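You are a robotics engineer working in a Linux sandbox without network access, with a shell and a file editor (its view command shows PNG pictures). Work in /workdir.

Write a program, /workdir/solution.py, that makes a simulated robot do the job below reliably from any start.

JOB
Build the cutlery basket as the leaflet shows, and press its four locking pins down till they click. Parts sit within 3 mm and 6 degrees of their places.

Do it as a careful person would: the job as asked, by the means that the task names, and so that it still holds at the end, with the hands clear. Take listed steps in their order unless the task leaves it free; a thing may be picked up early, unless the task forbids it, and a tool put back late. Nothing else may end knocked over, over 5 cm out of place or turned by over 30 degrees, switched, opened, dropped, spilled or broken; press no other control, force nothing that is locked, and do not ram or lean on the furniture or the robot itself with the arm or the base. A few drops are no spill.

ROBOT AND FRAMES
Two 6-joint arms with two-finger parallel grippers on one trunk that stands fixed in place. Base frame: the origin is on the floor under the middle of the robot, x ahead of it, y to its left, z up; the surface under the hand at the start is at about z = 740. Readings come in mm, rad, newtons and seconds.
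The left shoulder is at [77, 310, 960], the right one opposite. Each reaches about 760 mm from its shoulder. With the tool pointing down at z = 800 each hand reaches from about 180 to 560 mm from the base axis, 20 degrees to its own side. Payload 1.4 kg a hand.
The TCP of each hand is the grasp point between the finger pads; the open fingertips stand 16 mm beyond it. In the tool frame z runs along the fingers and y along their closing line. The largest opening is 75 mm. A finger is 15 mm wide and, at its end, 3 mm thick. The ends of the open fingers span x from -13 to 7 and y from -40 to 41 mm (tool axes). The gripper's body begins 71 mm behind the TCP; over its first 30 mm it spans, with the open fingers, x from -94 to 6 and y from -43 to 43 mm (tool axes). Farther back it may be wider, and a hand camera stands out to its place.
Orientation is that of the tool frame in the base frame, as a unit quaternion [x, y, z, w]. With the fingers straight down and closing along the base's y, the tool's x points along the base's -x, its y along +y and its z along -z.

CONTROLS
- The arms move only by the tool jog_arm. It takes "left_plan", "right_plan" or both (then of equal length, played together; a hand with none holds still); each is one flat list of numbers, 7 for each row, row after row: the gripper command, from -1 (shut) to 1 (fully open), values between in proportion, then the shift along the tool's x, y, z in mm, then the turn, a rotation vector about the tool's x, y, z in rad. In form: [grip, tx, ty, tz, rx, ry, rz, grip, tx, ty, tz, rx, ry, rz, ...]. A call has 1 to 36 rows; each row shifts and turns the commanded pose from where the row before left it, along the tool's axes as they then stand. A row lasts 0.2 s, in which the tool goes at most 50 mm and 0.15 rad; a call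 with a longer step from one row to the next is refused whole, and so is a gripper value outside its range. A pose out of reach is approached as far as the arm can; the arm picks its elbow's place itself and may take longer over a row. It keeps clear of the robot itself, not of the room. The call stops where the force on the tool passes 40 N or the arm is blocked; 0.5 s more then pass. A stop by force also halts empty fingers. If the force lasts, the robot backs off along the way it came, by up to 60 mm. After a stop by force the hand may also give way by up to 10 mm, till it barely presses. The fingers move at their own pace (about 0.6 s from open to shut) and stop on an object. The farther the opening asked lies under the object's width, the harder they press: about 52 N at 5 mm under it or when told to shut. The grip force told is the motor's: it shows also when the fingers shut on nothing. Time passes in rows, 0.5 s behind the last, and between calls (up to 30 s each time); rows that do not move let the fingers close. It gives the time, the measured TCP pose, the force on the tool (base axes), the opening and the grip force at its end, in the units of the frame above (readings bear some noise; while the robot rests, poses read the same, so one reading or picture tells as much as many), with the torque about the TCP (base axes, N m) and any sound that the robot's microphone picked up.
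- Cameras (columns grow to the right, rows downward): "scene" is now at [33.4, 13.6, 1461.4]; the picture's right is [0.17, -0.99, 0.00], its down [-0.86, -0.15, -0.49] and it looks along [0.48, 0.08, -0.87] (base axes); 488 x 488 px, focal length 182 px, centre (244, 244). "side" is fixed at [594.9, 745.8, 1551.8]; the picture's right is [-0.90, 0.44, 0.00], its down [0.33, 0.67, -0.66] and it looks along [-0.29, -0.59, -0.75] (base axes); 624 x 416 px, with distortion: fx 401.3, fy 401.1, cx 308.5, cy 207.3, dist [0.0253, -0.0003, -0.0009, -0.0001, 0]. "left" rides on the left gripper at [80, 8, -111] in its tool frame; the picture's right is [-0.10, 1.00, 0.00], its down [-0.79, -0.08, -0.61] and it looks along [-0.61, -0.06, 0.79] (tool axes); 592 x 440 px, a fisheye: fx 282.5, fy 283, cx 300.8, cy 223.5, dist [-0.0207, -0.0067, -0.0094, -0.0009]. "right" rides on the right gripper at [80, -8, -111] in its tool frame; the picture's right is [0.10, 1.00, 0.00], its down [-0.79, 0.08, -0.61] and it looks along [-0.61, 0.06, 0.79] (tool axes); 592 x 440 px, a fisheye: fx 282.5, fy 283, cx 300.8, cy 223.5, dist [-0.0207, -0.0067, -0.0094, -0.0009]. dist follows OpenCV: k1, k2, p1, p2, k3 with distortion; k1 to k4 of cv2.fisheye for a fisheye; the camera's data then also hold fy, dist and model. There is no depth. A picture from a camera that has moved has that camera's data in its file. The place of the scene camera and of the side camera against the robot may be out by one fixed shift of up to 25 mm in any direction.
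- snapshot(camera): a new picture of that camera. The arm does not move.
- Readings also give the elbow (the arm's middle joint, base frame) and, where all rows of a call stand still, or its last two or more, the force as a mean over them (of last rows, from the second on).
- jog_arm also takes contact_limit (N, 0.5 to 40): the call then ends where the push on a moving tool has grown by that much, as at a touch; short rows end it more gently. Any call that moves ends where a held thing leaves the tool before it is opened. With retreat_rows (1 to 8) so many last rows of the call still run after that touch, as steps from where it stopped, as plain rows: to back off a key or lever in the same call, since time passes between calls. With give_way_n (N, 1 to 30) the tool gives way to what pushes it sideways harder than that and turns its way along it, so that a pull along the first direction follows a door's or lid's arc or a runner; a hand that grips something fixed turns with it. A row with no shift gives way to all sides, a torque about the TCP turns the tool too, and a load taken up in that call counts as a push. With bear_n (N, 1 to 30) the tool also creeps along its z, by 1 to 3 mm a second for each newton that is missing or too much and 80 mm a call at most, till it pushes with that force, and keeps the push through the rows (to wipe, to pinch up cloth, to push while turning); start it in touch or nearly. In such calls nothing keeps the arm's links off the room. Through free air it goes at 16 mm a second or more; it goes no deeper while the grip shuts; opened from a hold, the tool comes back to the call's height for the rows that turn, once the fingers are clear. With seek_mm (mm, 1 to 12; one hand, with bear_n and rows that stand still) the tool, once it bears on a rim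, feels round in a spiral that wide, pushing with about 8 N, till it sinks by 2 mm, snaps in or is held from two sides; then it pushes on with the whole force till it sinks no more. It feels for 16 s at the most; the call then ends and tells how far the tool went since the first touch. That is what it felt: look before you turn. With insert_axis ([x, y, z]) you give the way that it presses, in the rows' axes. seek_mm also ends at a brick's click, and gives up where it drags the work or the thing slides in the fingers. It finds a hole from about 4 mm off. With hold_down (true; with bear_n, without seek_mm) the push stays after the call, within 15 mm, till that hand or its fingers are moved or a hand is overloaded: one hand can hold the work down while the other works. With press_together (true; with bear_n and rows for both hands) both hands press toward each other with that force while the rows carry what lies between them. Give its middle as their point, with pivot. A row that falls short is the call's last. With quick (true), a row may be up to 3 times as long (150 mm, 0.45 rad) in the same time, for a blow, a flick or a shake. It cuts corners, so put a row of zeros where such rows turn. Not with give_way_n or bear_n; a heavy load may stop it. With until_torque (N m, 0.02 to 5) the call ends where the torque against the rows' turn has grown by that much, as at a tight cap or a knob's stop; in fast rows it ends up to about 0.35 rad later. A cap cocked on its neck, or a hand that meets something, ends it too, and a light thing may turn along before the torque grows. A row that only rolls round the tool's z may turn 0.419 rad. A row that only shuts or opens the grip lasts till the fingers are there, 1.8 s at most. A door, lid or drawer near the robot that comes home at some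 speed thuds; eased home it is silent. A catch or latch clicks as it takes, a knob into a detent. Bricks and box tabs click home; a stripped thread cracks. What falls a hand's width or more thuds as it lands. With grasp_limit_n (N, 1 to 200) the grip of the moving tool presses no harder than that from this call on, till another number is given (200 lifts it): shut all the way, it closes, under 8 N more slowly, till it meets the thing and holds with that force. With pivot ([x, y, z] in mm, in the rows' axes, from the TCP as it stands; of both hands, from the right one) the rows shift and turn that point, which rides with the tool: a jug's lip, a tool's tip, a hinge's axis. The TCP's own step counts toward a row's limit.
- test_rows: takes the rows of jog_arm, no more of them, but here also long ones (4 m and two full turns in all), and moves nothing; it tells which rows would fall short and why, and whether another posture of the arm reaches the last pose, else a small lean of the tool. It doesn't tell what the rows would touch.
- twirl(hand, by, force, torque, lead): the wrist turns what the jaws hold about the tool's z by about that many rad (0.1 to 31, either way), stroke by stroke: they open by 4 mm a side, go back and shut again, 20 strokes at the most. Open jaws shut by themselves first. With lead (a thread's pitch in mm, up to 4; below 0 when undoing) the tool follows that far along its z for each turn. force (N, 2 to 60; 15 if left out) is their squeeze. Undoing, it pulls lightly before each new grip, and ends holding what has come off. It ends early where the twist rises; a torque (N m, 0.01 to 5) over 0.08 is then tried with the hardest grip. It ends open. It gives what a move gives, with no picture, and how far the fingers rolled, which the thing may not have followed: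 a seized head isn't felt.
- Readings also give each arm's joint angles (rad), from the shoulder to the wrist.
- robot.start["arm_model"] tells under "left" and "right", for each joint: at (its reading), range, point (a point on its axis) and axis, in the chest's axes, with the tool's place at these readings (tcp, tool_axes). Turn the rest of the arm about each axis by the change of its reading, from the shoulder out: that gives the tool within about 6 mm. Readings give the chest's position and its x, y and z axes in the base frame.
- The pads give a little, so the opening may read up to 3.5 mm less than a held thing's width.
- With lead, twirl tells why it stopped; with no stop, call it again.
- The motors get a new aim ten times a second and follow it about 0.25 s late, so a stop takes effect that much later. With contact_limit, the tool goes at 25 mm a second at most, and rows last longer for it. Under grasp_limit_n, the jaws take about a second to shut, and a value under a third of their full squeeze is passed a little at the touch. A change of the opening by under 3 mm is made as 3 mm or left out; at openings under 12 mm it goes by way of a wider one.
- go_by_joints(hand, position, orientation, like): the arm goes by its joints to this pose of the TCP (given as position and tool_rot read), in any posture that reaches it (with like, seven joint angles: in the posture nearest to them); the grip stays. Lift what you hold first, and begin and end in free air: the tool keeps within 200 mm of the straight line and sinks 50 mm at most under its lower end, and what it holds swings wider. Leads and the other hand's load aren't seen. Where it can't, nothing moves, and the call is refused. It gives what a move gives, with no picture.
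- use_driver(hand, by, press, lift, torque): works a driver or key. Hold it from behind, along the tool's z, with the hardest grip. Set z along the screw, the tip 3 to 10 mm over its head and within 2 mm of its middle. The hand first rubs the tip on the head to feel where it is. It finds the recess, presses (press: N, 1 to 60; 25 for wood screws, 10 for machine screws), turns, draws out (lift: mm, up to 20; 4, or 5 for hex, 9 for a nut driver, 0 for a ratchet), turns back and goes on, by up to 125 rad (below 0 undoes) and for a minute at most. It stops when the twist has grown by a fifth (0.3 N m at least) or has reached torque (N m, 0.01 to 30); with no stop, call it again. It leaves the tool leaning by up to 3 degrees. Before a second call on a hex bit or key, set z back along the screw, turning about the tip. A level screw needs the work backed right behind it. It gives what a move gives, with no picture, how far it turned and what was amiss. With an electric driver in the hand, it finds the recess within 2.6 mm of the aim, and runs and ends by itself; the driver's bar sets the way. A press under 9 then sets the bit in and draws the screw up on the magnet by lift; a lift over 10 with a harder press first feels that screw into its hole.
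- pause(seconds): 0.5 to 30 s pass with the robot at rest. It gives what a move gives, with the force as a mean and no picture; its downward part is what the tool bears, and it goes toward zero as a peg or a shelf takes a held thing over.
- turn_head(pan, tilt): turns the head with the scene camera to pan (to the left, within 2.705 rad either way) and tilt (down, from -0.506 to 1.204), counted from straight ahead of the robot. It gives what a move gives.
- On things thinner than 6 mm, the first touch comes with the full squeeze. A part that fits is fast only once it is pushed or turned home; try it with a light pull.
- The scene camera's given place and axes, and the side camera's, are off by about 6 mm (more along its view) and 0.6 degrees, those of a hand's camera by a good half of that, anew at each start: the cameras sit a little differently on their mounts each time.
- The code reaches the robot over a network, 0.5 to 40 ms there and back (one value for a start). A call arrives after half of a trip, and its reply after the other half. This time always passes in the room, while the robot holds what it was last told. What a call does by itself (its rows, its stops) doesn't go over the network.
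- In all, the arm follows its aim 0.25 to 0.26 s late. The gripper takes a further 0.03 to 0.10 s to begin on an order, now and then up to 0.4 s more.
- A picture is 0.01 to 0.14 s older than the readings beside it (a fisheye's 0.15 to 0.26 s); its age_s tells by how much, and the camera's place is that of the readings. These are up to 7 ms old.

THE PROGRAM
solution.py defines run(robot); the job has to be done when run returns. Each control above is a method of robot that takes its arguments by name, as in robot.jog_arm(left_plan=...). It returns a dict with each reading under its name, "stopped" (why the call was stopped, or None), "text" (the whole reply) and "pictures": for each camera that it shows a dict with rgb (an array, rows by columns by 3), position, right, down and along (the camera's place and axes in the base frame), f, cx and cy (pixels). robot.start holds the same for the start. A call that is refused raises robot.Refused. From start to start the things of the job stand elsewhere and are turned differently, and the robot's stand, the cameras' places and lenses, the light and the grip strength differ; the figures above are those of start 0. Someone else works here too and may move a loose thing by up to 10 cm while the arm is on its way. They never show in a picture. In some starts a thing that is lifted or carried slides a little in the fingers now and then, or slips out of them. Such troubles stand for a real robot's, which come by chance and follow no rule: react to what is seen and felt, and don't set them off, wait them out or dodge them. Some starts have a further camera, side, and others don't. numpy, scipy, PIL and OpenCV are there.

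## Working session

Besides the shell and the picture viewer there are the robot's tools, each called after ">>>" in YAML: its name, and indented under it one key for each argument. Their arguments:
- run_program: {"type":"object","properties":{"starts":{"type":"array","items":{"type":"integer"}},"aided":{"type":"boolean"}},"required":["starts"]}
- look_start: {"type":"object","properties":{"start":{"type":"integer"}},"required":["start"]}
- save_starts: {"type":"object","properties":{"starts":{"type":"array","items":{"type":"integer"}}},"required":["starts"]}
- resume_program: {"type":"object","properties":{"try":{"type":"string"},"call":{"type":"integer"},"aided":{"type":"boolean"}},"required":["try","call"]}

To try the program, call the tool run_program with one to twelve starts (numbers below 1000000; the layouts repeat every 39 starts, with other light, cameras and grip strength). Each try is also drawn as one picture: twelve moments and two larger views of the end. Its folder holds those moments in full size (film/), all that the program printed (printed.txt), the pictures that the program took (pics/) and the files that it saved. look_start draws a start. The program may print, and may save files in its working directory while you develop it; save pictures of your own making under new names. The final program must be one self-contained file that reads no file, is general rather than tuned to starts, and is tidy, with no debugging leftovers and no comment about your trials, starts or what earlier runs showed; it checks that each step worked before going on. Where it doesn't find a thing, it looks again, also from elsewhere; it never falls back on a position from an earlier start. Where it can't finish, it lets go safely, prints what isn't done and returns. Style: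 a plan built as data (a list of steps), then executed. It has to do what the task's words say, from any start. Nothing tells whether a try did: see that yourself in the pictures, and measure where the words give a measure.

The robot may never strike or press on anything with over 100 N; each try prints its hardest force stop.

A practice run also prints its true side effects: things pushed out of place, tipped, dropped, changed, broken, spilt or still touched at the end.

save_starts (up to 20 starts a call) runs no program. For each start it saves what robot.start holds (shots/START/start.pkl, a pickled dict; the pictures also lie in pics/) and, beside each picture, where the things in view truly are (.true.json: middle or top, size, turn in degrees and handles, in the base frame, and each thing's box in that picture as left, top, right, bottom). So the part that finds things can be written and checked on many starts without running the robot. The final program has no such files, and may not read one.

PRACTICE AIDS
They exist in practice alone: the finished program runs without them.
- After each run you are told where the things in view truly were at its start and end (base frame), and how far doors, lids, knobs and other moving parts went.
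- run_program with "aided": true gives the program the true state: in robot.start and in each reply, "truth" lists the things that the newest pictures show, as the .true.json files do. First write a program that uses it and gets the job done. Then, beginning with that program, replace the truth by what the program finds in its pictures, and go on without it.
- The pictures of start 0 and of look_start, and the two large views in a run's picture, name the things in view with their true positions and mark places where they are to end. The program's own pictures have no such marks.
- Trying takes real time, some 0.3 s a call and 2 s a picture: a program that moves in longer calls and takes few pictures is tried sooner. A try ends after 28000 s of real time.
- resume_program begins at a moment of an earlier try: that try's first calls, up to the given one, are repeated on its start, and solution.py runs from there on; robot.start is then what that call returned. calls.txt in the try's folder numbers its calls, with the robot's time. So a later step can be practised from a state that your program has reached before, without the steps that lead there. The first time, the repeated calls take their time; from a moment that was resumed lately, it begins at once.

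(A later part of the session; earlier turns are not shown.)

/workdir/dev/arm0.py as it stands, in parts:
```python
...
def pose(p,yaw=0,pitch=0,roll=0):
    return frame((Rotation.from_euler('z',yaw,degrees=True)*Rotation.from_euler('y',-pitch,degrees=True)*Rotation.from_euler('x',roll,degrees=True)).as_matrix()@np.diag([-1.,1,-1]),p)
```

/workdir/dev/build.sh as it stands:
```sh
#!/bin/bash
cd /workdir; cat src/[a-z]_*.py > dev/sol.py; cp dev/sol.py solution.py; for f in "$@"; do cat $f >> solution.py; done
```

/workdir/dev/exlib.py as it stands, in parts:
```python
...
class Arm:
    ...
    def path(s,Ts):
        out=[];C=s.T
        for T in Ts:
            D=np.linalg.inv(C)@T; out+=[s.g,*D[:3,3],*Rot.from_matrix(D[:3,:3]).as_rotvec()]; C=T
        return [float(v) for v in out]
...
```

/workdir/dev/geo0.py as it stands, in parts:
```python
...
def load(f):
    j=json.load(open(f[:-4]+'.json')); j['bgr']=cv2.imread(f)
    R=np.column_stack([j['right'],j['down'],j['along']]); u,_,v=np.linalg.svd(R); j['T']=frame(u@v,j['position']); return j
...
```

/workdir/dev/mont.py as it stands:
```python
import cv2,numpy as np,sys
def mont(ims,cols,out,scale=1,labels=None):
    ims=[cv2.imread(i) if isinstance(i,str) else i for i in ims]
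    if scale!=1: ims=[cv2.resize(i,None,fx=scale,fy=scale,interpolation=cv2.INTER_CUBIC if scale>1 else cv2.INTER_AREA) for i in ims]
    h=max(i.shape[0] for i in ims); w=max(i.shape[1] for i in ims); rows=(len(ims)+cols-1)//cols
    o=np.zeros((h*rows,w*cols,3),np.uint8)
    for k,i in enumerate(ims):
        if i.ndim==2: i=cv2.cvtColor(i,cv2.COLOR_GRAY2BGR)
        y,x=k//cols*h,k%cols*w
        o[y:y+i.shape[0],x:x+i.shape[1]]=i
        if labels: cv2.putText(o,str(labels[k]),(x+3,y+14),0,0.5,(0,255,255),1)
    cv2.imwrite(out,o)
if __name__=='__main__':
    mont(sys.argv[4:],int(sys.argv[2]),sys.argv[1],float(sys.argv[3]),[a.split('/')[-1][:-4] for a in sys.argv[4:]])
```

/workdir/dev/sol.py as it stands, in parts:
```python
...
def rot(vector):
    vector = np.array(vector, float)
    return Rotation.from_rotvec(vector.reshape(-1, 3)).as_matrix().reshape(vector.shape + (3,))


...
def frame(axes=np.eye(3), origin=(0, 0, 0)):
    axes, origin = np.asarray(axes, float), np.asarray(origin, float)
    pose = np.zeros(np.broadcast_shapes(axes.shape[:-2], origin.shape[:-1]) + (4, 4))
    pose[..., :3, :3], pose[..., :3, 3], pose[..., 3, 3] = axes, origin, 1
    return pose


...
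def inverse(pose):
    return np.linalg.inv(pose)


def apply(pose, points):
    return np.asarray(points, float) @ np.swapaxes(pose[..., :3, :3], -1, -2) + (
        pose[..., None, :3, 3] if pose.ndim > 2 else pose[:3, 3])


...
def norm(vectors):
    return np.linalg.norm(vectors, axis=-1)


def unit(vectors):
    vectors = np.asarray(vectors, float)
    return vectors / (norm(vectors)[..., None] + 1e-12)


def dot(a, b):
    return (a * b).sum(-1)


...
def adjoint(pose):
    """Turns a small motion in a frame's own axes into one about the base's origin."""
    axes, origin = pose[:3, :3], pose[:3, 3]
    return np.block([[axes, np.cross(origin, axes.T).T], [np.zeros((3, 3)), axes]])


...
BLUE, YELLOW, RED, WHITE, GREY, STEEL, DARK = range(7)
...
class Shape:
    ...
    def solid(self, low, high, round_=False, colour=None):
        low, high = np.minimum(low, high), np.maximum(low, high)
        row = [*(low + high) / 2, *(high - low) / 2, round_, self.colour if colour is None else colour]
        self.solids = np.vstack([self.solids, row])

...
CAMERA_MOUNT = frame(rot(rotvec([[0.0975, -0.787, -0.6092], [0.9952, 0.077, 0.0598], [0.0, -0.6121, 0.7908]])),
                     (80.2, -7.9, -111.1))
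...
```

>>> run_program:
  starts: [0]
  aided: true

```text
start 0: the program ran to its end; ended at 57 s after 32 calls; force stops 0; side effects: none; picture: runs/009_start0/film.png
truly, at the start (base frame, mm): cutlery basket middle [445.0, 51.0, 775.0], turned 177.0 degrees; long divider middle [412.0, 372.0, 782.0], turned -1.0 degrees; long divider middle [411.0, 327.0, 782.0], turned -1.0 degrees; short divider middle [413.0, 507.0, 782.0], turned -1.0 degrees; short divider middle [413.0, 462.0, 782.0], turned -1.0 degrees; short divider middle [412.0, 417.0, 782.0], turned -1.0 degrees; top rail middle [435.0, -240.0, 751.0], turned 0.0 degrees; corner post middle [360.0, -213.0, 784.0], turned -90.0 degrees; corner post middle [547.0, -84.0, 780.0], turned 150.0 degrees; corner post middle [460.0, -213.0, 784.0], turned -90.0 degrees; corner post middle [593.0, -93.0, 775.0], turned -141.0 degrees; locking pin middle [361.0, -269.0, 797.0], turned -90.0 degrees; locking pin middle [410.0, -269.0, 797.0], turned -90.0 degrees; locking pin middle [460.0, -269.0, 797.0], turned -90.0 degrees; locking pin middle [511.0, -267.0, 797.0], turned -90.0 degrees; rail tray middle [435.0, -240.0, 762.0], turned -90.0 degrees
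truly, at the end (base frame, mm): cutlery basket middle [370.0, 65.0, 775.0], turned -139.0 degrees; long divider middle [412.0, 372.0, 782.0], turned -1.0 degrees; long divider middle [411.0, 327.0, 782.0], turned -1.0 degrees; short divider middle [413.0, 507.0, 782.0], turned -1.0 degrees; short divider middle [413.0, 462.0, 782.0], turned -1.0 degrees; short divider middle [412.0, 417.0, 782.0], turned -1.0 degrees; top rail middle [435.0, -240.0, 751.0], turned 0.0 degrees; corner post middle [360.0, -213.0, 784.0], turned -90.0 degrees; corner post middle [582.0, -69.0, 751.0], turned -28.0 degrees; corner post middle [460.0, -213.0, 784.0], turned -90.0 degrees; corner post middle [593.0, -94.0, 775.0], turned -140.0 degrees; locking pin middle [361.0, -269.0, 797.0], turned -90.0 degrees; locking pin middle [410.0, -269.0, 797.0], turned -90.0 degrees; locking pin middle [460.0, -269.0, 797.0], turned -90.0 degrees; locking pin middle [511.0, -267.0, 797.0], turned -90.0 degrees; divider tray middle [412.0, 417.0, 752.0], turned -91.0 degrees
.3] [0.19, 0.65, 19.31] [0.03, 0.01, 0.01] [ -0.  107.8  58.8  29.3  -2.6   2.1] [ 0.   3.1  0.7  4.2  2.  -2. ]
press [3, 0, -20] [398.1, 15.9, 760.2] [-2.66, 0.28, 19.01] [0.01, 0.08, 0.0] [ -8.1 100.1  52.7 -23.4  30.8  -6.4] [-3.8  5.4 -3.1  3.7  2.8 -2.8]
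press [-3, 0, -20] [392.5, 17.3, 759.8] [1.86, 0.2, 20.17] [0.0, -0.03, 0.05] [  7.7 114.5  64.4  79.5 -30.9  11.3] [ 4.2  1.8  5.1  7.1 -4.  -1.8]
press [0, 3, -20] [394.4, 19.3, 760.3] [-0.25, -2.09, 18.69] [-0.05, 0.0, 0.01] [  8.3 103.6  47.5 -15.8 -33.    9.1] [ 4.3  2.2  2.7 -0.9 -3.9  0.3]
press [0, -3, -20] [396.2, 14.1, 759.9] [-0.49, 2.55, 19.49] [-0.01, 0.01, -0.03] [ -9.7 111.8  69.   72.9  31.1  -3.3] [-2.9  4.2  0.  10.8  4.5 -5.9]
press [0, 0, -26] [394.0, 15.4, 758.2] [-0.42, 0.34, 24.24] [-0.01, 0.03, -0.03] [ -1.5 140.   69.7  41.5  -3.7   2.7] [ 1.5  4.2  7.8  2.1  2.9 -2.5]
press [0, 0, -5] [396.6, 18.3, 762.3] [-0.75, -0.38, 7.3] [-0.01, 0.02, -0.02] [-0.9 29.6 13.1  8.3 -0.4 -0.8] [ 0.9 -1.8  1.7  0.1  0.2  0.9]
11.7 52.2
lift 0 38.3 e [-3.  -1.1 -8. ] dq [  0.6  12.5  10.7 -12.8  -8.8   7.4] lag [  3.5 -32.9 -34.7  26.8  20.6 -15.8]
lift 1 39.4 e [-3.4 -2.1 -5. ] dq [  0.   12.7  -0.8   7.6 -10.8  -0.2] lag [  2.8 -43.1 -31.7  16.7  29.7 -14.2]
lift 2 40.6 e [-2.7  0.5 -5.1] dq [ -0.4  13.4  -4.    1.  -17.8  -5.6] lag [  3.3 -54.  -10.4 -30.7  45.3  -8.5]
lift 3 41.7 e [-3.6 -1.4 -5.9] dq [  0.3   3.5  18.1 -13.2 -13.8  -2.9] lag [  3.  -54.8   0.3 -17.4  55.6  12.9]
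drag 0 43.8 e [-1.1 -0.4 -3.2] dq [ -2.2   5.1   4.3  -6.  -10.8  -2.4] lag [  5.8 -59.2  -0.4 -24.5  63.6  14.7]
drag 1 45.0 e [-2.4 -2.7  2.4] dq [ -2.2  -4.8  -0.3  17.4 -10.8   3.5] lag [  7.6 -53.4 -31.6   0.8  70.8  10.6]
drag 2 46.1 e [-2.8  0.2 -6.4] dq [ 3.3 13.3  4.  -9.8 -8.8 -3.9] lag [  3.9   8.3 -35.7 -15.9  68.8 -10.3]
drag 3 47.2 e [-0.2 -0.1  0.6] dq [-3.6 -1.  -1.3  2.7 -8.8  3.2] lag [ -4.4 -53.4 -30.4   1.5  68.8   8.2]
turn 0 49.7 e [-2.5 -6.7  2.9] dq [-0.9 -5.8 -0.5 33.6  5.2  0.7] lag [ -4.2 -47.8   0.9 -51.5  54.8 -11.8]
turn 1 50.9 e [-4.5  0.3 -4. ] dq [  1.8   8.6   2.1  -0.3 -20.8  -1.6] lag [ -2.3   2.4  -1.1 -44.5  12.1 -10.2]
turn 2 52.0 e [-1.   0.1 -0.4] dq [ 1.7 -0.2  1.9 -1.3 -1.8  2.3] lag [ -6.  -48.8 -32.5 -43.1  61.8   6.5]
turn 3 53.1 e [-2.  -4.3  0.8] dq [ 0.6 -1.5  1.1 19.7  3.2 -4.7] lag [ -6.3 -47.3 -33.3 -25.7  56.8  -6.9]
[{'name': 'cutlery basket', 'centre': [370.0, 64.0, 783.0], 'size': [280.0, 210.0, 70.0], 'yaw': -138.0, 'tilt': 3, 'foot_top_z': [740.0, 826.0]}]
```

```bash
cd /workdir; cat > src/c_view.py <<'EOF'
# ---------------------------------------------------------------- pictures

def nudged(pose, step):
    return pose @ frame(rot(step[3:]), step[:3])


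def root_of(cov):
    values, vectors = np.linalg.eigh(cov)
    return vectors * np.sqrt(np.maximum(values, 1e-14))


def tint(rgb, colour):
    """How much pixels have of a colour."""
    red, green, blue = rgb[..., 0], rgb[..., 1], rgb[..., 2]
    if colour == BLUE:
        return blue - red
    if colour == YELLOW:
        return (red + green) / 2 - blue
    if colour == RED:
        return red - green
    return rgb.min(-1) if colour == WHITE else -rgb.max(-1)


class Solids:
    """Boxes and cylinders, each with its pose."""

    def __init__(self, placed):
        placed = [(shape.solids, pose) for shape, pose in placed]
        self.rows = np.vstack([np.zeros((0, 8))] + [rows for rows, _ in placed])
        self.axes = np.vstack([np.zeros((0, 3, 3))] + [np.tile(pose[:3, :3], (len(rows), 1, 1)) for rows, pose in placed])
        self.centres = np.vstack([np.zeros((0, 3))] + [apply(pose, rows[:, :3]) for rows, pose in placed])
        self.halves, self.round = self.rows[:, 3:6], self.rows[:, 6] > 0

    def _local(self, points):
        flat = points.reshape(-1, 3) @ self.axes.transpose(1, 0, 2).reshape(3, -1)
        return flat.reshape(points.shape[:-1] + (-1, 3)) - np.einsum("si,sij->sj", self.centres, self.axes)

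    def hide(self, eye, points, margin=0.0):
        """Which points lie behind a solid."""
        start = self._local(eye)
        way = self._local(points) - start + 1e-9
        halves = self.halves + margin
        first, second = (-halves - start) / way, (halves - start) / way
        enter, leave = np.minimum(first, second).max(-1), np.maximum(first, second).min(-1)
        square = dot(way[..., :2], way[..., :2])
        middle = -dot(start[..., :2], way[..., :2]) / square
        spread = middle ** 2 - (dot(start[..., :2], start[..., :2]) - halves[:, 0] ** 2) / square
        spread = np.sign(spread) * np.sqrt(abs(spread))
        enter = np.where(self.round, np.maximum(enter, middle - spread), enter)
        leave = np.where(self.round, np.minimum(leave, middle + spread), leave)
        return ((enter < leave) & (leave > 0) & (enter < 1)).any(-1)

    def distance(self, points):
        """How far points are from the nearest solid."""
        local = abs(self._local(points))
        gaps = local - self.halves
        gaps[..., self.round, 0] = norm(local[..., self.round, :2]) - self.halves[self.round, 0]
        gaps[..., self.round, 1] = -1e3
        return (norm(np.maximum(gaps, 0)) + np.minimum(gaps.max(-1), 0)).min(-1, initial=1e3)


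@dataclass
class Fit:
    """A shape fitted to a picture: the step from the guess, and what the edges tell of it."""
    step: np.ndarray
    weight: np.ndarray
    pull: np.ndarray
    points: int = 0
    support: float = 0.0


class View:
    """A picture from a hand's fisheye camera."""
    STEP = 0.5

    def __init__(self, picture):
        self.rgb = cv2.GaussianBlur(np.asarray(picture["rgb"], np.float32), (0, 0), 0.6)
        self.focal = np.array([picture["f"], picture["fy"]])
        self.centre = np.array([picture["cx"], picture["cy"]])
        self.dist = picture["dist"]
        self.pose = np.eye(4)
        rows, columns = np.indices(self.rgb.shape[:2])
        self.lens = (np.hypot(columns - self.centre[0], rows - self.centre[1]) < 277).astype(np.float32)
        self.lens[:2] = self.lens[-2:] = self.lens[:, :2] = self.lens[:, -2:] = 0
        self.free = self.lens

    def project(self, points):
        """Pixels of points that are given in the camera's frame."""
        radius = np.hypot(points[..., 0], points[..., 1]) + 1e-9
        angle = np.minimum(np.arctan2(radius, points[..., 2]), 1.25)
        bent = angle * np.polyval([*self.dist[::-1], 1], angle * angle)
        return self.centre + self.focal * points[..., :2] * (bent / radius)[..., None]

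    def pixels(self, points):
        return self.project(apply(inverse(self.pose), points))

    @staticmethod
    def sample(image, pixels):
        flat = pixels.reshape(-1, 2).astype(np.float32)
        padded = np.vstack([flat, np.zeros((-len(flat) % 256 or 256, 2), np.float32)]).reshape(-1, 256, 2)
        values = cv2.remap(image, padded, None, cv2.INTER_LINEAR)
        return values.reshape((-1,) + image.shape[2:])[:len(flat)].reshape(pixels.shape[:-1] + image.shape[2:])

    def outline(self, shape, pose, others, mask):
        """A shape's edge points in sight: pixel, normal, pixels per step of the pose, colour, distance."""
        eye = self.pose[:3, 3]
        local = inverse(pose) @ self.pose
        rows = shape.outline(local[:3, 3])
        place, tangent, out = rows[:, :3], rows[:, 3:6], rows[:, 6:9]
        sight = unit(local[:3, 3] - place)
        across = np.cross(sight, tangent)
        steep = norm(across) > 0.2
        across = unit(across) * np.sign(dot(across, out))[:, None]
        pixel, ahead, aside = (self.project(apply(inverse(local), p)) for p in (place, place + tangent / 4, place + across / 4))
        normal = unit((ahead - pixel)[:, ::-1] * [1, -1])
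        gain = 4 * dot(aside - pixel, normal)
        normal *= np.sign(gain)[:, None]
        keep = steep & (self.sample(mask, pixel) > 0.99)
        probe = apply(pose, place + 0.4 * across + 1.5 * sight)
        keep[keep] = ~Solids([(shape, pose)]).hide(eye, probe[keep], -0.1)
        keep[keep] = ~others.hide(eye, probe[keep], 0.6)
        slopes = abs(gain)[:, None] * np.hstack([across, np.cross(place, across)])
        return pixel[keep], normal[keep], slopes[keep], rows[keep, 9]

    def edges_near(self, pixel, normal, colours, reach, mask):
        """For each offset along the normals, the nearest edge of the right look and its strength."""
        offsets = np.arange(-reach - 2, reach + 2.1, self.STEP)
        places = pixel[:, None] + offsets[:, None] * normal[:, None]
        rgb = self.sample(self.rgb, places)
        contrast = np.zeros((len(pixel), len(offsets) - 6))
        slope = np.zeros_like(contrast)
        for colour in np.unique(colours):
            mine = colours == colour
            line = rgb[mine]
            inside, outside = line[:, :-6], line[:, 6:]
            if colour in (GREY, STEEL):
                slope[mine] = norm(line[:, 2:-4] - line[:, 4:-2])
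                plain = np.clip((0.42 - np.ptp(inside, axis=-1) / (inside.max(-1) + 20)) / 0.12, 0, 1)
                contrast[mine] = 2.4 * slope[mine] * plain / (np.maximum(inside, outside).mean(-1) + 25)
            else:
                amount = tint(line, colour)
                slope[mine] = amount[:, 2:-4] - amount[:, 4:-2]
                level = np.maximum(abs(amount[:, :-6]), abs(amount[:, 6:]))
                coloured = np.clip(amount[:, :-6] / (inside.max(-1) + 15) / 0.15 - 1, 0, 1) if colour < WHITE else 1
                contrast[mine] = 2 * slope[mine] * coloured / (level + 25)
        left, middle, right = slope[:, :-2], slope[:, 1:-1], slope[:, 2:]
        strength = np.clip((contrast[:, 1:-1] - 0.07) / 0.2, 0, 1)
        peak = (middle >= left) & (middle > right) & (strength > 0) & (self.sample(mask, places[:, 4:-4]) > 0.99)
        place = offsets[4:-4] + self.STEP * (right - left) / (2 * np.maximum(2 * middle - left - right, 1e-6))
        index = np.arange(peak.shape[1])
        before = np.maximum.accumulate(np.where(peak, index, -999), axis=1)
        after = np.minimum.accumulate(np.where(peak, index, 999)[:, ::-1], axis=1)[:, ::-1]
        nearest = np.clip(np.where(index - before < after - index, before, after), 0, index[-1])
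        return np.take_along_axis(place * peak, nearest, 1), np.take_along_axis(strength * peak, nearest, 1)

    def fit(self, shape, pose, cov, others, mask=None):
        """Fits a shape's edges, starting from a pose that is known as well as cov tells."""
        mask = self.free if mask is None else mask
        root, found, dice = root_of(cov), np.zeros(6), np.random.default_rng(0)
        for spread in (1.0, 0.25, 0.0):
            pixel, normal, slopes, colours = self.outline(shape, nudged(pose, root @ found), others, mask)
            if len(pixel) < 6:
                return Fit(np.zeros(6), np.zeros((6, 6)), np.zeros(6))
            gains = slopes @ root
            doubt = spread * np.percentile(norm(gains), 80)
            reach = int(np.clip(3 * doubt + 3, 3, 50))
            places, strengths = self.edges_near(pixel, normal, colours, reach, mask)
            tries = found + 1.3 * spread * dice.normal(size=(int(np.clip(10 * doubt, 1, 70)), 6))
            tries[0] = found
            products = (gains[:, :, None] * gains[:, None]).reshape(-1, 36)
            points = np.arange(len(pixel))
            worth = min(1.0, 60 / len(pixel))
            for blur in np.geomspace(max(1.2, 0.7 * doubt), 0.7, 9 if spread else 4):
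                shifts = (tries - found) @ gains.T
                index = np.clip(np.rint((shifts + reach) / self.STEP).astype(int), 0, places.shape[1] - 1)
                edge = places[points, index]
                near = strengths[points, index] * np.exp(-0.5 * ((edge - shifts) / (1.3 * blur)) ** 2)
                weights = near * worth / blur ** 2
                pulls = (weights * (edge + gains @ found)) @ gains
                tries = np.linalg.solve((weights @ products).reshape(-1, 6, 6) + np.eye(6), pulls[..., None])[..., 0]
            best = np.argmax(worth * near.sum(1) - 0.4 * dot(tries, tries))
            guess, found = root @ found, tries[best]
        weights = weights[best]
        return Fit(root @ found, slopes.T @ (weights[:, None] * slopes), (weights * (edge[best] + slopes @ guess)) @ slopes,
                   len(pixel), near[best].mean())


EOF
python3 - <<'EOF'
import pickle,sys
sys.path.insert(0,'/workdir/dev')
from mont import mont
import cv2,numpy as np
L,tr=pickle.load(open('/workdir/runs/006_start1/log.pkl','rb'))
ims=[]
for i in (1,2,5,12):
    p=L[i][2]['pictures'][L[i][1]]; im=p['rgb'][160:400,100:500,::-1].astype('f4'); im=(255*(im/255)**.55).astype('u1'); ims.append(im); print(L[i][1],L[i][3][L[i][1]+'_opening'])
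mont(ims,2,'/workdir/pics/a.png',2)
print(tr)
EOF
```

```text
right 75.1
right 0.0
right 22.0
left 75.1
[{'name': 'cutlery basket', 'centre': [491.0, -43.0, 775.0], 'size': [280.0, 210.0, 70.0], 'yaw': 170.0, 'tilt': 0, 'foot_top_z': [740.0, 810.0]}, {'name': 'long divider', 'centre': [453.0, 208.0, 782.0], 'size': [266.0, 4.0, 76.0], 'yaw': -3.0, 'tilt': 0, 'foot_top_z': [744.0, 820.0]}, {'name': 'long divider', 'centre': [450.0, 163.0, 782.0], 'size': [266.0, 4.0, 76.0], 'yaw': -3.0, 'tilt': 0, 'foot_top_z': [744.0, 820.0]}, {'name': 'short divider', 'centre': [461.0, 343.0, 782.0], 'size': [196.0, 4.0, 76.0], 'yaw': -3.0, 'tilt': 0, 'foot_top_z': [744.0, 820.0]}, {'name': 'short divider', 'centre': [458.0, 298.0, 782.0], 'size': [196.0, 4.0, 76.0], 'yaw': -3.0, 'tilt': 0, 'foot_top_z': [744.0, 820.0]}, {'name': 'short divider', 'centre': [455.0, 253.0, 782.0], 'size': [196.0, 4.0, 76.0], 'yaw': -3.0, 'tilt': 0, 'foot_top_z': [744.0, 820.0]}, {'name': 'top rail', 'centre': [435.0, -340.0, 751.0], 'size': [280.0, 210.0, 14.0], 'yaw': 0.0, 'tilt': 0, 'foot_top_z': [744.0, 758.0]}, {'name': 'corner post', 'centre': [360.0, -313.0, 784.0], 'size': [23.0, 23.0, 71.0], 'yaw': -90.0, 'tilt': 0, 'foot_top_z': [749.0, 820.0]}, {'name': 'corner post', 'centre': [410.0, -313.0, 784.0], 'size': [23.0, 23.0, 71.0], 'yaw': -90.0, 'tilt': 0, 'foot_top_z': [749.0, 820.0]}, {'name': 'corner post', 'centre': [460.0, -313.0, 784.0], 'size': [23.0, 23.0, 71.0], 'yaw': -90.0, 'tilt': 0, 'foot_top_z': [749.0, 820.0]}, {'name': 'corner post', 'centre': [517.0, -261.0, 765.0], 'size': [23.0, 23.0, 71.0], 'yaw': 45.0, 'tilt': 116, 'foot_top_z': [736.0, 794.0]}, {'name': 'locking pin', 'centre': [360.0, -369.0, 797.0], 'size': [24.0, 24.0, 98.0], 'yaw': -90.0, 'tilt': 2, 'foot_top_z': [747.0,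 847.0]}, {'name': 'locking pin', 'centre': [410.0, -369.0, 797.0], 'size': [24.0, 24.0, 98.0], 'yaw': -90.0, 'tilt': 2, 'foot_top_z': [748.0, 846.0]}, {'name': 'locking pin', 'centre': [460.0, -369.0, 797.0], 'size': [24.0, 24.0, 98.0], 'yaw': -90.0, 'tilt': 2, 'foot_top_z': [748.0, 846.0]}, {'name': 'locking pin', 'centre': [511.0, -367.0, 797.0], 'size': [24.0, 24.0, 98.0], 'yaw': -90.0, 'tilt': 2, 'foot_top_z': [748.0, 846.0]}, {'name': 'divider tray', 'centre': [455.0, 253.0, 752.0], 'size': [270.0, 340.0, 24.0], 'yaw': -93.0, 'tilt': 0, 'foot_top_z': [740.0, 764.0]}]
```

View /workdir/pics/a.png

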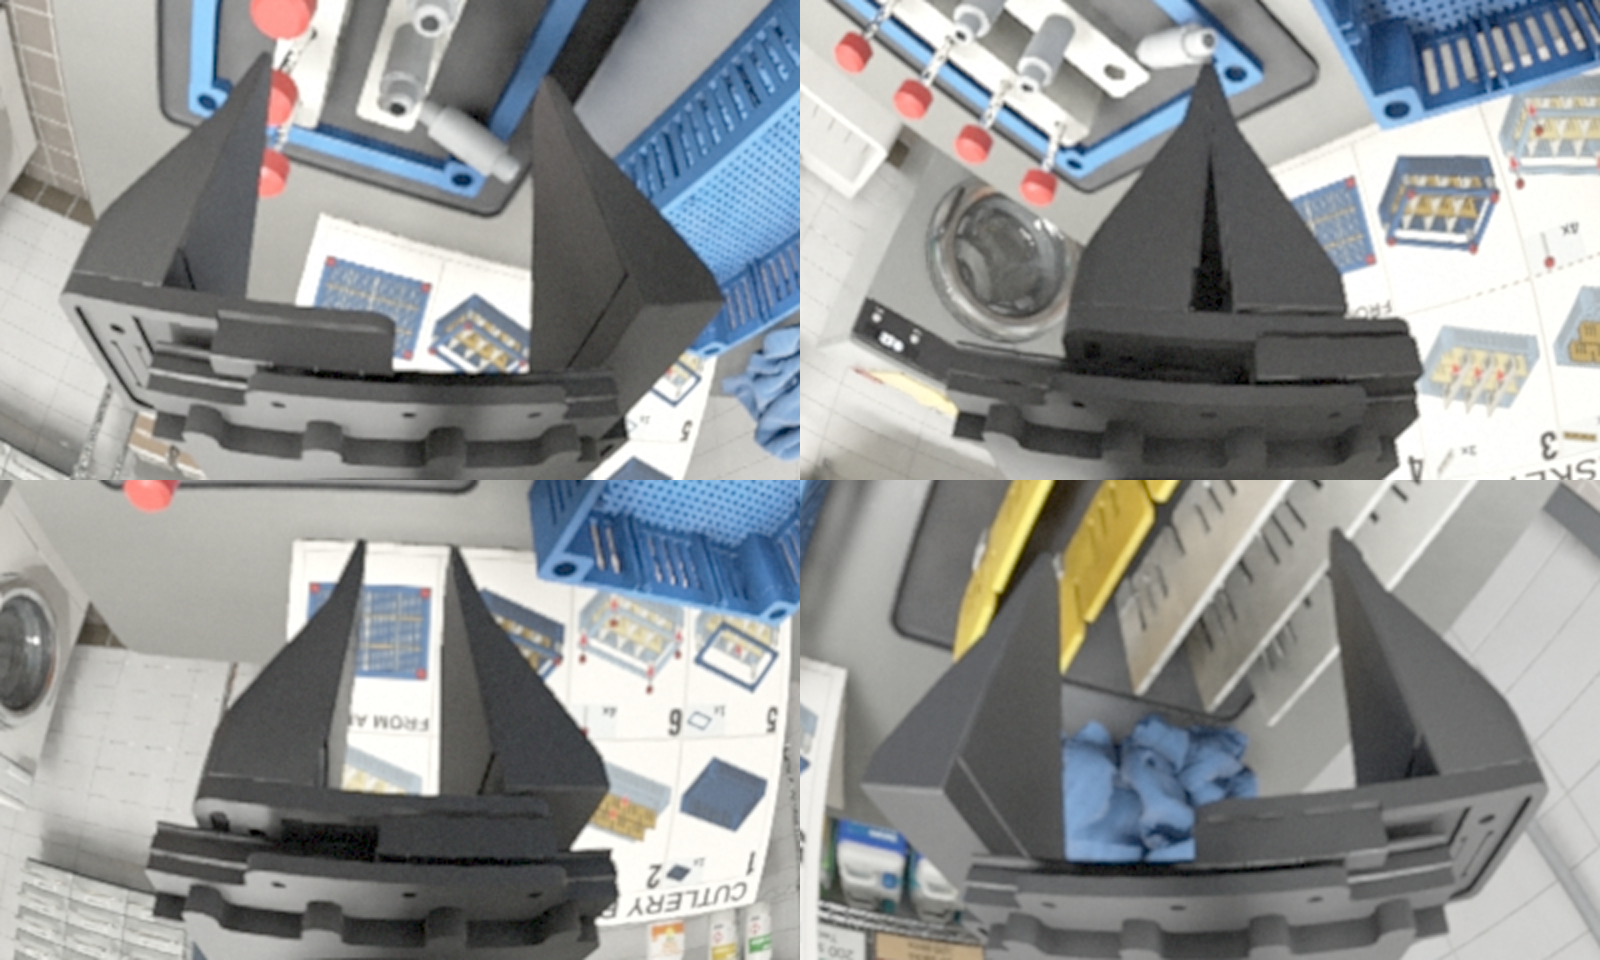

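```bash
cd /workdir; sed -i 's/return pixel\[keep\], normal\[keep\], slopes\[keep\], rows\[keep, 9\]/return pixel[keep], normal[keep], slopes[keep], rows[keep]/; s/pixel, normal, slopes, colours = self.outline/pixel, normal, slopes, rows = self.outline/; s/self.edges_near(pixel, normal, colours, reach, mask)/self.edges_near(pixel, normal, rows[:, 9], reach, mask)/; s/pixels per step of the pose, colour, distance\./pixels per step of the pose, and their rows./' src/c_view.py; dev/build.sh
cat > dev/fing1.py <<'EOF'
import sys,glob,pickle
sys.path.insert(0,'/workdir/dev')
from sol import *
from mont import mont
import scipy.sparse as sp, scipy.sparse.linalg as sl
np.set_printoptions(precision=2,suppress=True,linewidth=200)
D=[]
def add(key,side,p,op):
    p=dict(p); 
    if side=='left': p['rgb']=p['rgb'][:,::-1].copy(); p['cx']=591-p['cx']
    v=View(p); v.rgb=v.rgb[150:340,100:500].copy(); v.lens=v.free=np.ones(v.rgb.shape[:2],'f4'); v.centre=v.centre-[100,150]
    D.append((key,v,max(op,0)))
for f in sorted(glob.glob('/workdir/runs/006_*/log.pkl')):
    L,tr=pickle.load(open(f,'rb'))
    for l in L[1:]: add((f,l[1]),l[1],l[2]['pictures'][l[1]],l[3][l[1]+'_opening'])
for f in sorted(glob.glob('/workdir/shots/*/start.pkl')):
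    if any('start'+f.split('/')[-2]+'/' in d[0][0] for d in D): continue
    s=pickle.load(open(f,'rb'))
    for side in ('left','right'): add((f,side),side,s['pictures'][side],s[side+'_opening'])
keys=sorted({d[0] for d in D}); print(len(D),len(keys))
V=np.array([(7,0,15.5),(7,2.3,15),(6,4.5,-3),(6,8,-14),(5.8,22.6,-45.9),(7.4,23,-62),(-22.4,0,-5.6),(-47.6,0,-43.7),
            (7,0,15.5),(7,2,15),(8,3,-3),(9,5,-14),(14.7,17,-56.4),(10.5,20.2,-62.4),(-22.4,0,-5.6),(-47.6,0,-43.7)],float)
V0=V.copy(); SIG=np.tile([[3,.01,3],[3,3,3],[4,4,4],[4,4,4],[5,5,5],[5,5,.01],[8,.4,.01],[8,.4,.01]],(2,1))
M={k:np.zeros(6) for k in keys}
def rows(op):
    o=[]
    for f,sg in enumerate((-1,1)):
        segs=[(1,2,Y*sg),(2,3,Y*sg),(3,4,Y*sg),(4,5,Y*sg)]+([(0,1,Z)] if 1 else [])+([(6,7,-Y*sg)] if op>15 else [])
        for a,b,out in segs:
            A,B=(V[8*f+i]*[1,sg,1]+[0,sg*op/2,0] for i in (a,b)); n=3 if a==0 else 8 if a!=4 else 4
            for s in (np.arange(n)+.5)/n:
                o.append([*(A+s*(B-A)),*unit(B-A),*out,DARK,8*f+a,8*f+b,s,sg])
    return np.array(o)
class Sh:
    solids=np.zeros((0,8))
    def __init__(s,r): s.r=r
    def outline(s,e): return s.r
no=Solids([])
for it,(reach,blur) in enumerate([(14,6),(12,4),(8,3),(6,2),(4,1.5),(3,1),(3,.7),(3,.7),(3,.5),(3,.5),(3,.5)]):
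    n=48+6*len(keys); H=np.zeros((n,n)); g=np.zeros(n); sup=[];res=[]
    for key,v,op in D:
        v.pose=nudged(CAMERA_MOUNT,M[key]); px,nr,sl_,r=v.outline(Sh(rows(op)),np.eye(4),no,v.lens)
        pl,st=v.edges_near(px,nr,r[:,9],reach,v.lens); c=pl.shape[1]//2; e=pl[:,c]; w=st[:,c]*np.exp(-.5*(e/1.5/blur)**2); sup.append(w.mean()); res.append((r[:,10],e,w)); w=w/blur**2*.3
        J=np.zeros((len(e),54)); J[:,48:]=-sl_@adjoint(v.pose)
        for i in range(len(e)):
            a,b,s,sg=r[i,10:]; d=sl_[i,:3]*[1,sg,1]; J[i,int(a)*3:int(a)*3+3]+=d*(1-s); J[i,int(b)*3:int(b)*3+3]+=d*s
        ix=np.r_[0:48,48+6*keys.index(key)+np.arange(6)]; H[np.ix_(ix,ix)]+=J.T@(w[:,None]*J); g[ix]+=J.T@(w*e)
    sg=np.r_[SIG.ravel(),np.tile([2,2,2.5,.006,.006,.006],len(keys))]; x=np.r_[(V-V0).ravel(),np.ravel([M[k] for k in keys])]
    d=np.linalg.solve(H+np.diag(1/sg**2),g-x/sg**2); V+=d[:48].reshape(-1,3)
    for i,k in enumerate(keys): M[k]=M[k]+d[48+6*i:54+6*i]
    print(it,np.mean(sup),np.percentile(sup,[2,10,50]))
print(V); m=np.array([M[k] for k in keys if 'log' in k[0]])*[1,1,1,57.3,57.3,57.3]; print(m.mean(0),m.std(0)); print(m)
ids,e,w=map(np.concatenate,zip(*res))
for i in np.unique(ids): print(i,w[ids==i].mean().round(2),np.sqrt(np.average(e[ids==i]**2,weights=w[ids==i])).round(2),end=' | ')
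ims=[]
for key,v,op in D[:2]+D[4:5]+D[28:29]:
    v.pose=nudged(CAMERA_MOUNT,M[key]); im=cv2.resize((255*(v.rgb[...,::-1]/255)**.55).astype('u1'),None,fx=2,fy=2)
    for p in v.pixels(rows(op)[:,:3]): cv2.circle(im,(int(p[0]*2+1),int(p[1]*2+1)),1,(0,255,0),-1)
    ims.append(im)
mont(ims,2,'/workdir/pics/a.png'); pickle.dump((V,M),open('/workdir/dev/fing.pkl','wb'))
EOF
time python3 dev/fing1.py
```

```text
270 90
0 0.7124359984898893 [0.43 0.53 0.73]
1 0.8284053329510318 [0.51 0.63 0.86]
2 0.8642972174609366 [0.51 0.69 0.9 ]
3 0.860862203844972 [0.48 0.7  0.89]
4 0.8508135072933436 [0.44 0.66 0.88]
5 0.8167383116571623 [0.41 0.63 0.86]
6 0.7729168561508117 [0.36 0.53 0.83]
7 0.7774006832491986 [0.35 0.52 0.84]
8 0.7240202456452229 [0.27 0.37 0.8 ]
9 0.7284024546513926 [0.25 0.35 0.81]
10 0.729398511959076 [0.25 0.34 0.81]
[[  6.42  -0.    14.19]
 [  7.8    2.07  11.96]
 [  7.73   5.05  -4.72]
 [  8.     6.71 -14.62]
 [  7.53  22.33 -51.37]
 [  5.27  23.95 -62.  ]
 [-25.23   0.93  -5.6 ]
 [-55.4    2.45 -43.7 ]
 [  5.82   0.    15.28]
 [  8.09   1.19  11.35]
 [  8.     4.35  -6.17]
 [  8.17   5.85 -15.  ]
 [  8.22  22.73 -55.54]
 [  8.    22.89 -62.4 ]
 [-25.31   0.67  -5.6 ]
 [-54.57   1.68 -43.7 ]]
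[ 0.17  0.05 -1.04 -0.08  0.07 -0.04] [2.   1.87 3.84 0.2  0.19 0.21]
[[-3.62 -0.5  -1.24 -0.1   0.03 -0.17]
 [-0.94 -0.18 -5.54  0.23 -0.11 -0.17]
 [-1.54  0.61 -0.02  0.15 -0.16 -0.16]
 [ 0.87  1.86  1.92 -0.48  0.33  0.36]
 [-0.94 -2.22 -7.37 -0.14  0.36  0.07]
 [-0.09  0.7   4.5  -0.    0.13  0.03]
 [ 5.25 -1.72  2.89 -0.47  0.14  0.04]
 [ 0.68  0.17 -6.71  0.27  0.25 -0.33]
 [-2.59 -3.76  5.49 -0.02 -0.11 -0.03]
 [-1.94 -0.34 -2.99 -0.07 -0.1  -0.01]
 [ 1.37  3.75 -7.52 -0.21  0.22 -0.14]
 [ 2.29 -2.11 -3.52  0.12  0.17  0.33]
 [-0.86  0.58  2.53 -0.02  0.16 -0.13]
 [ 0.56 -0.72  1.69  0.05  0.03  0.44]
 [-0.41 -0.26  3.04 -0.21 -0.22  0.17]
 [ 3.79  0.62  0.23  0.2   0.21 -0.11]
 [ 0.71 -2.95 -7.73  0.05  0.16 -0.3 ]
 [-1.12  4.05 -0.97 -0.37 -0.07 -0.31]
 [-2.11 -0.94 -0.42 -0.09 -0.44 -0.16]
 [ 0.49  2.1   1.29 -0.13  0.21 -0.07]
 [ 2.05  0.46 -1.46 -0.06  0.17 -0.14]
 [-1.16  2.33 -4.67 -0.06  0.14  0.2 ]
 [ 1.26  0.8   0.21 -0.24 -0.12 -0.34]
 [ 2.06 -1.02  1.47 -0.27  0.27 -0.1 ]]
0.0 0.73 0.35 | 1.0 0.73 0.36 | 2.0 0.69 0.35 | 3.0 0.75 0.35 | 4.0 0.72 0.37 | 6.0 0.58 0.3 | 8.0 0.7 0.37 | 9.0 0.72 0.38 | 10.0 0.73 0.37 | 11.0 0.76 0.36 | 12.0 0.74 0.31 | 14.0 0.8 0.31 | 
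real	0m9.785s
user	0m8.317s
sys	0m1.094s
```

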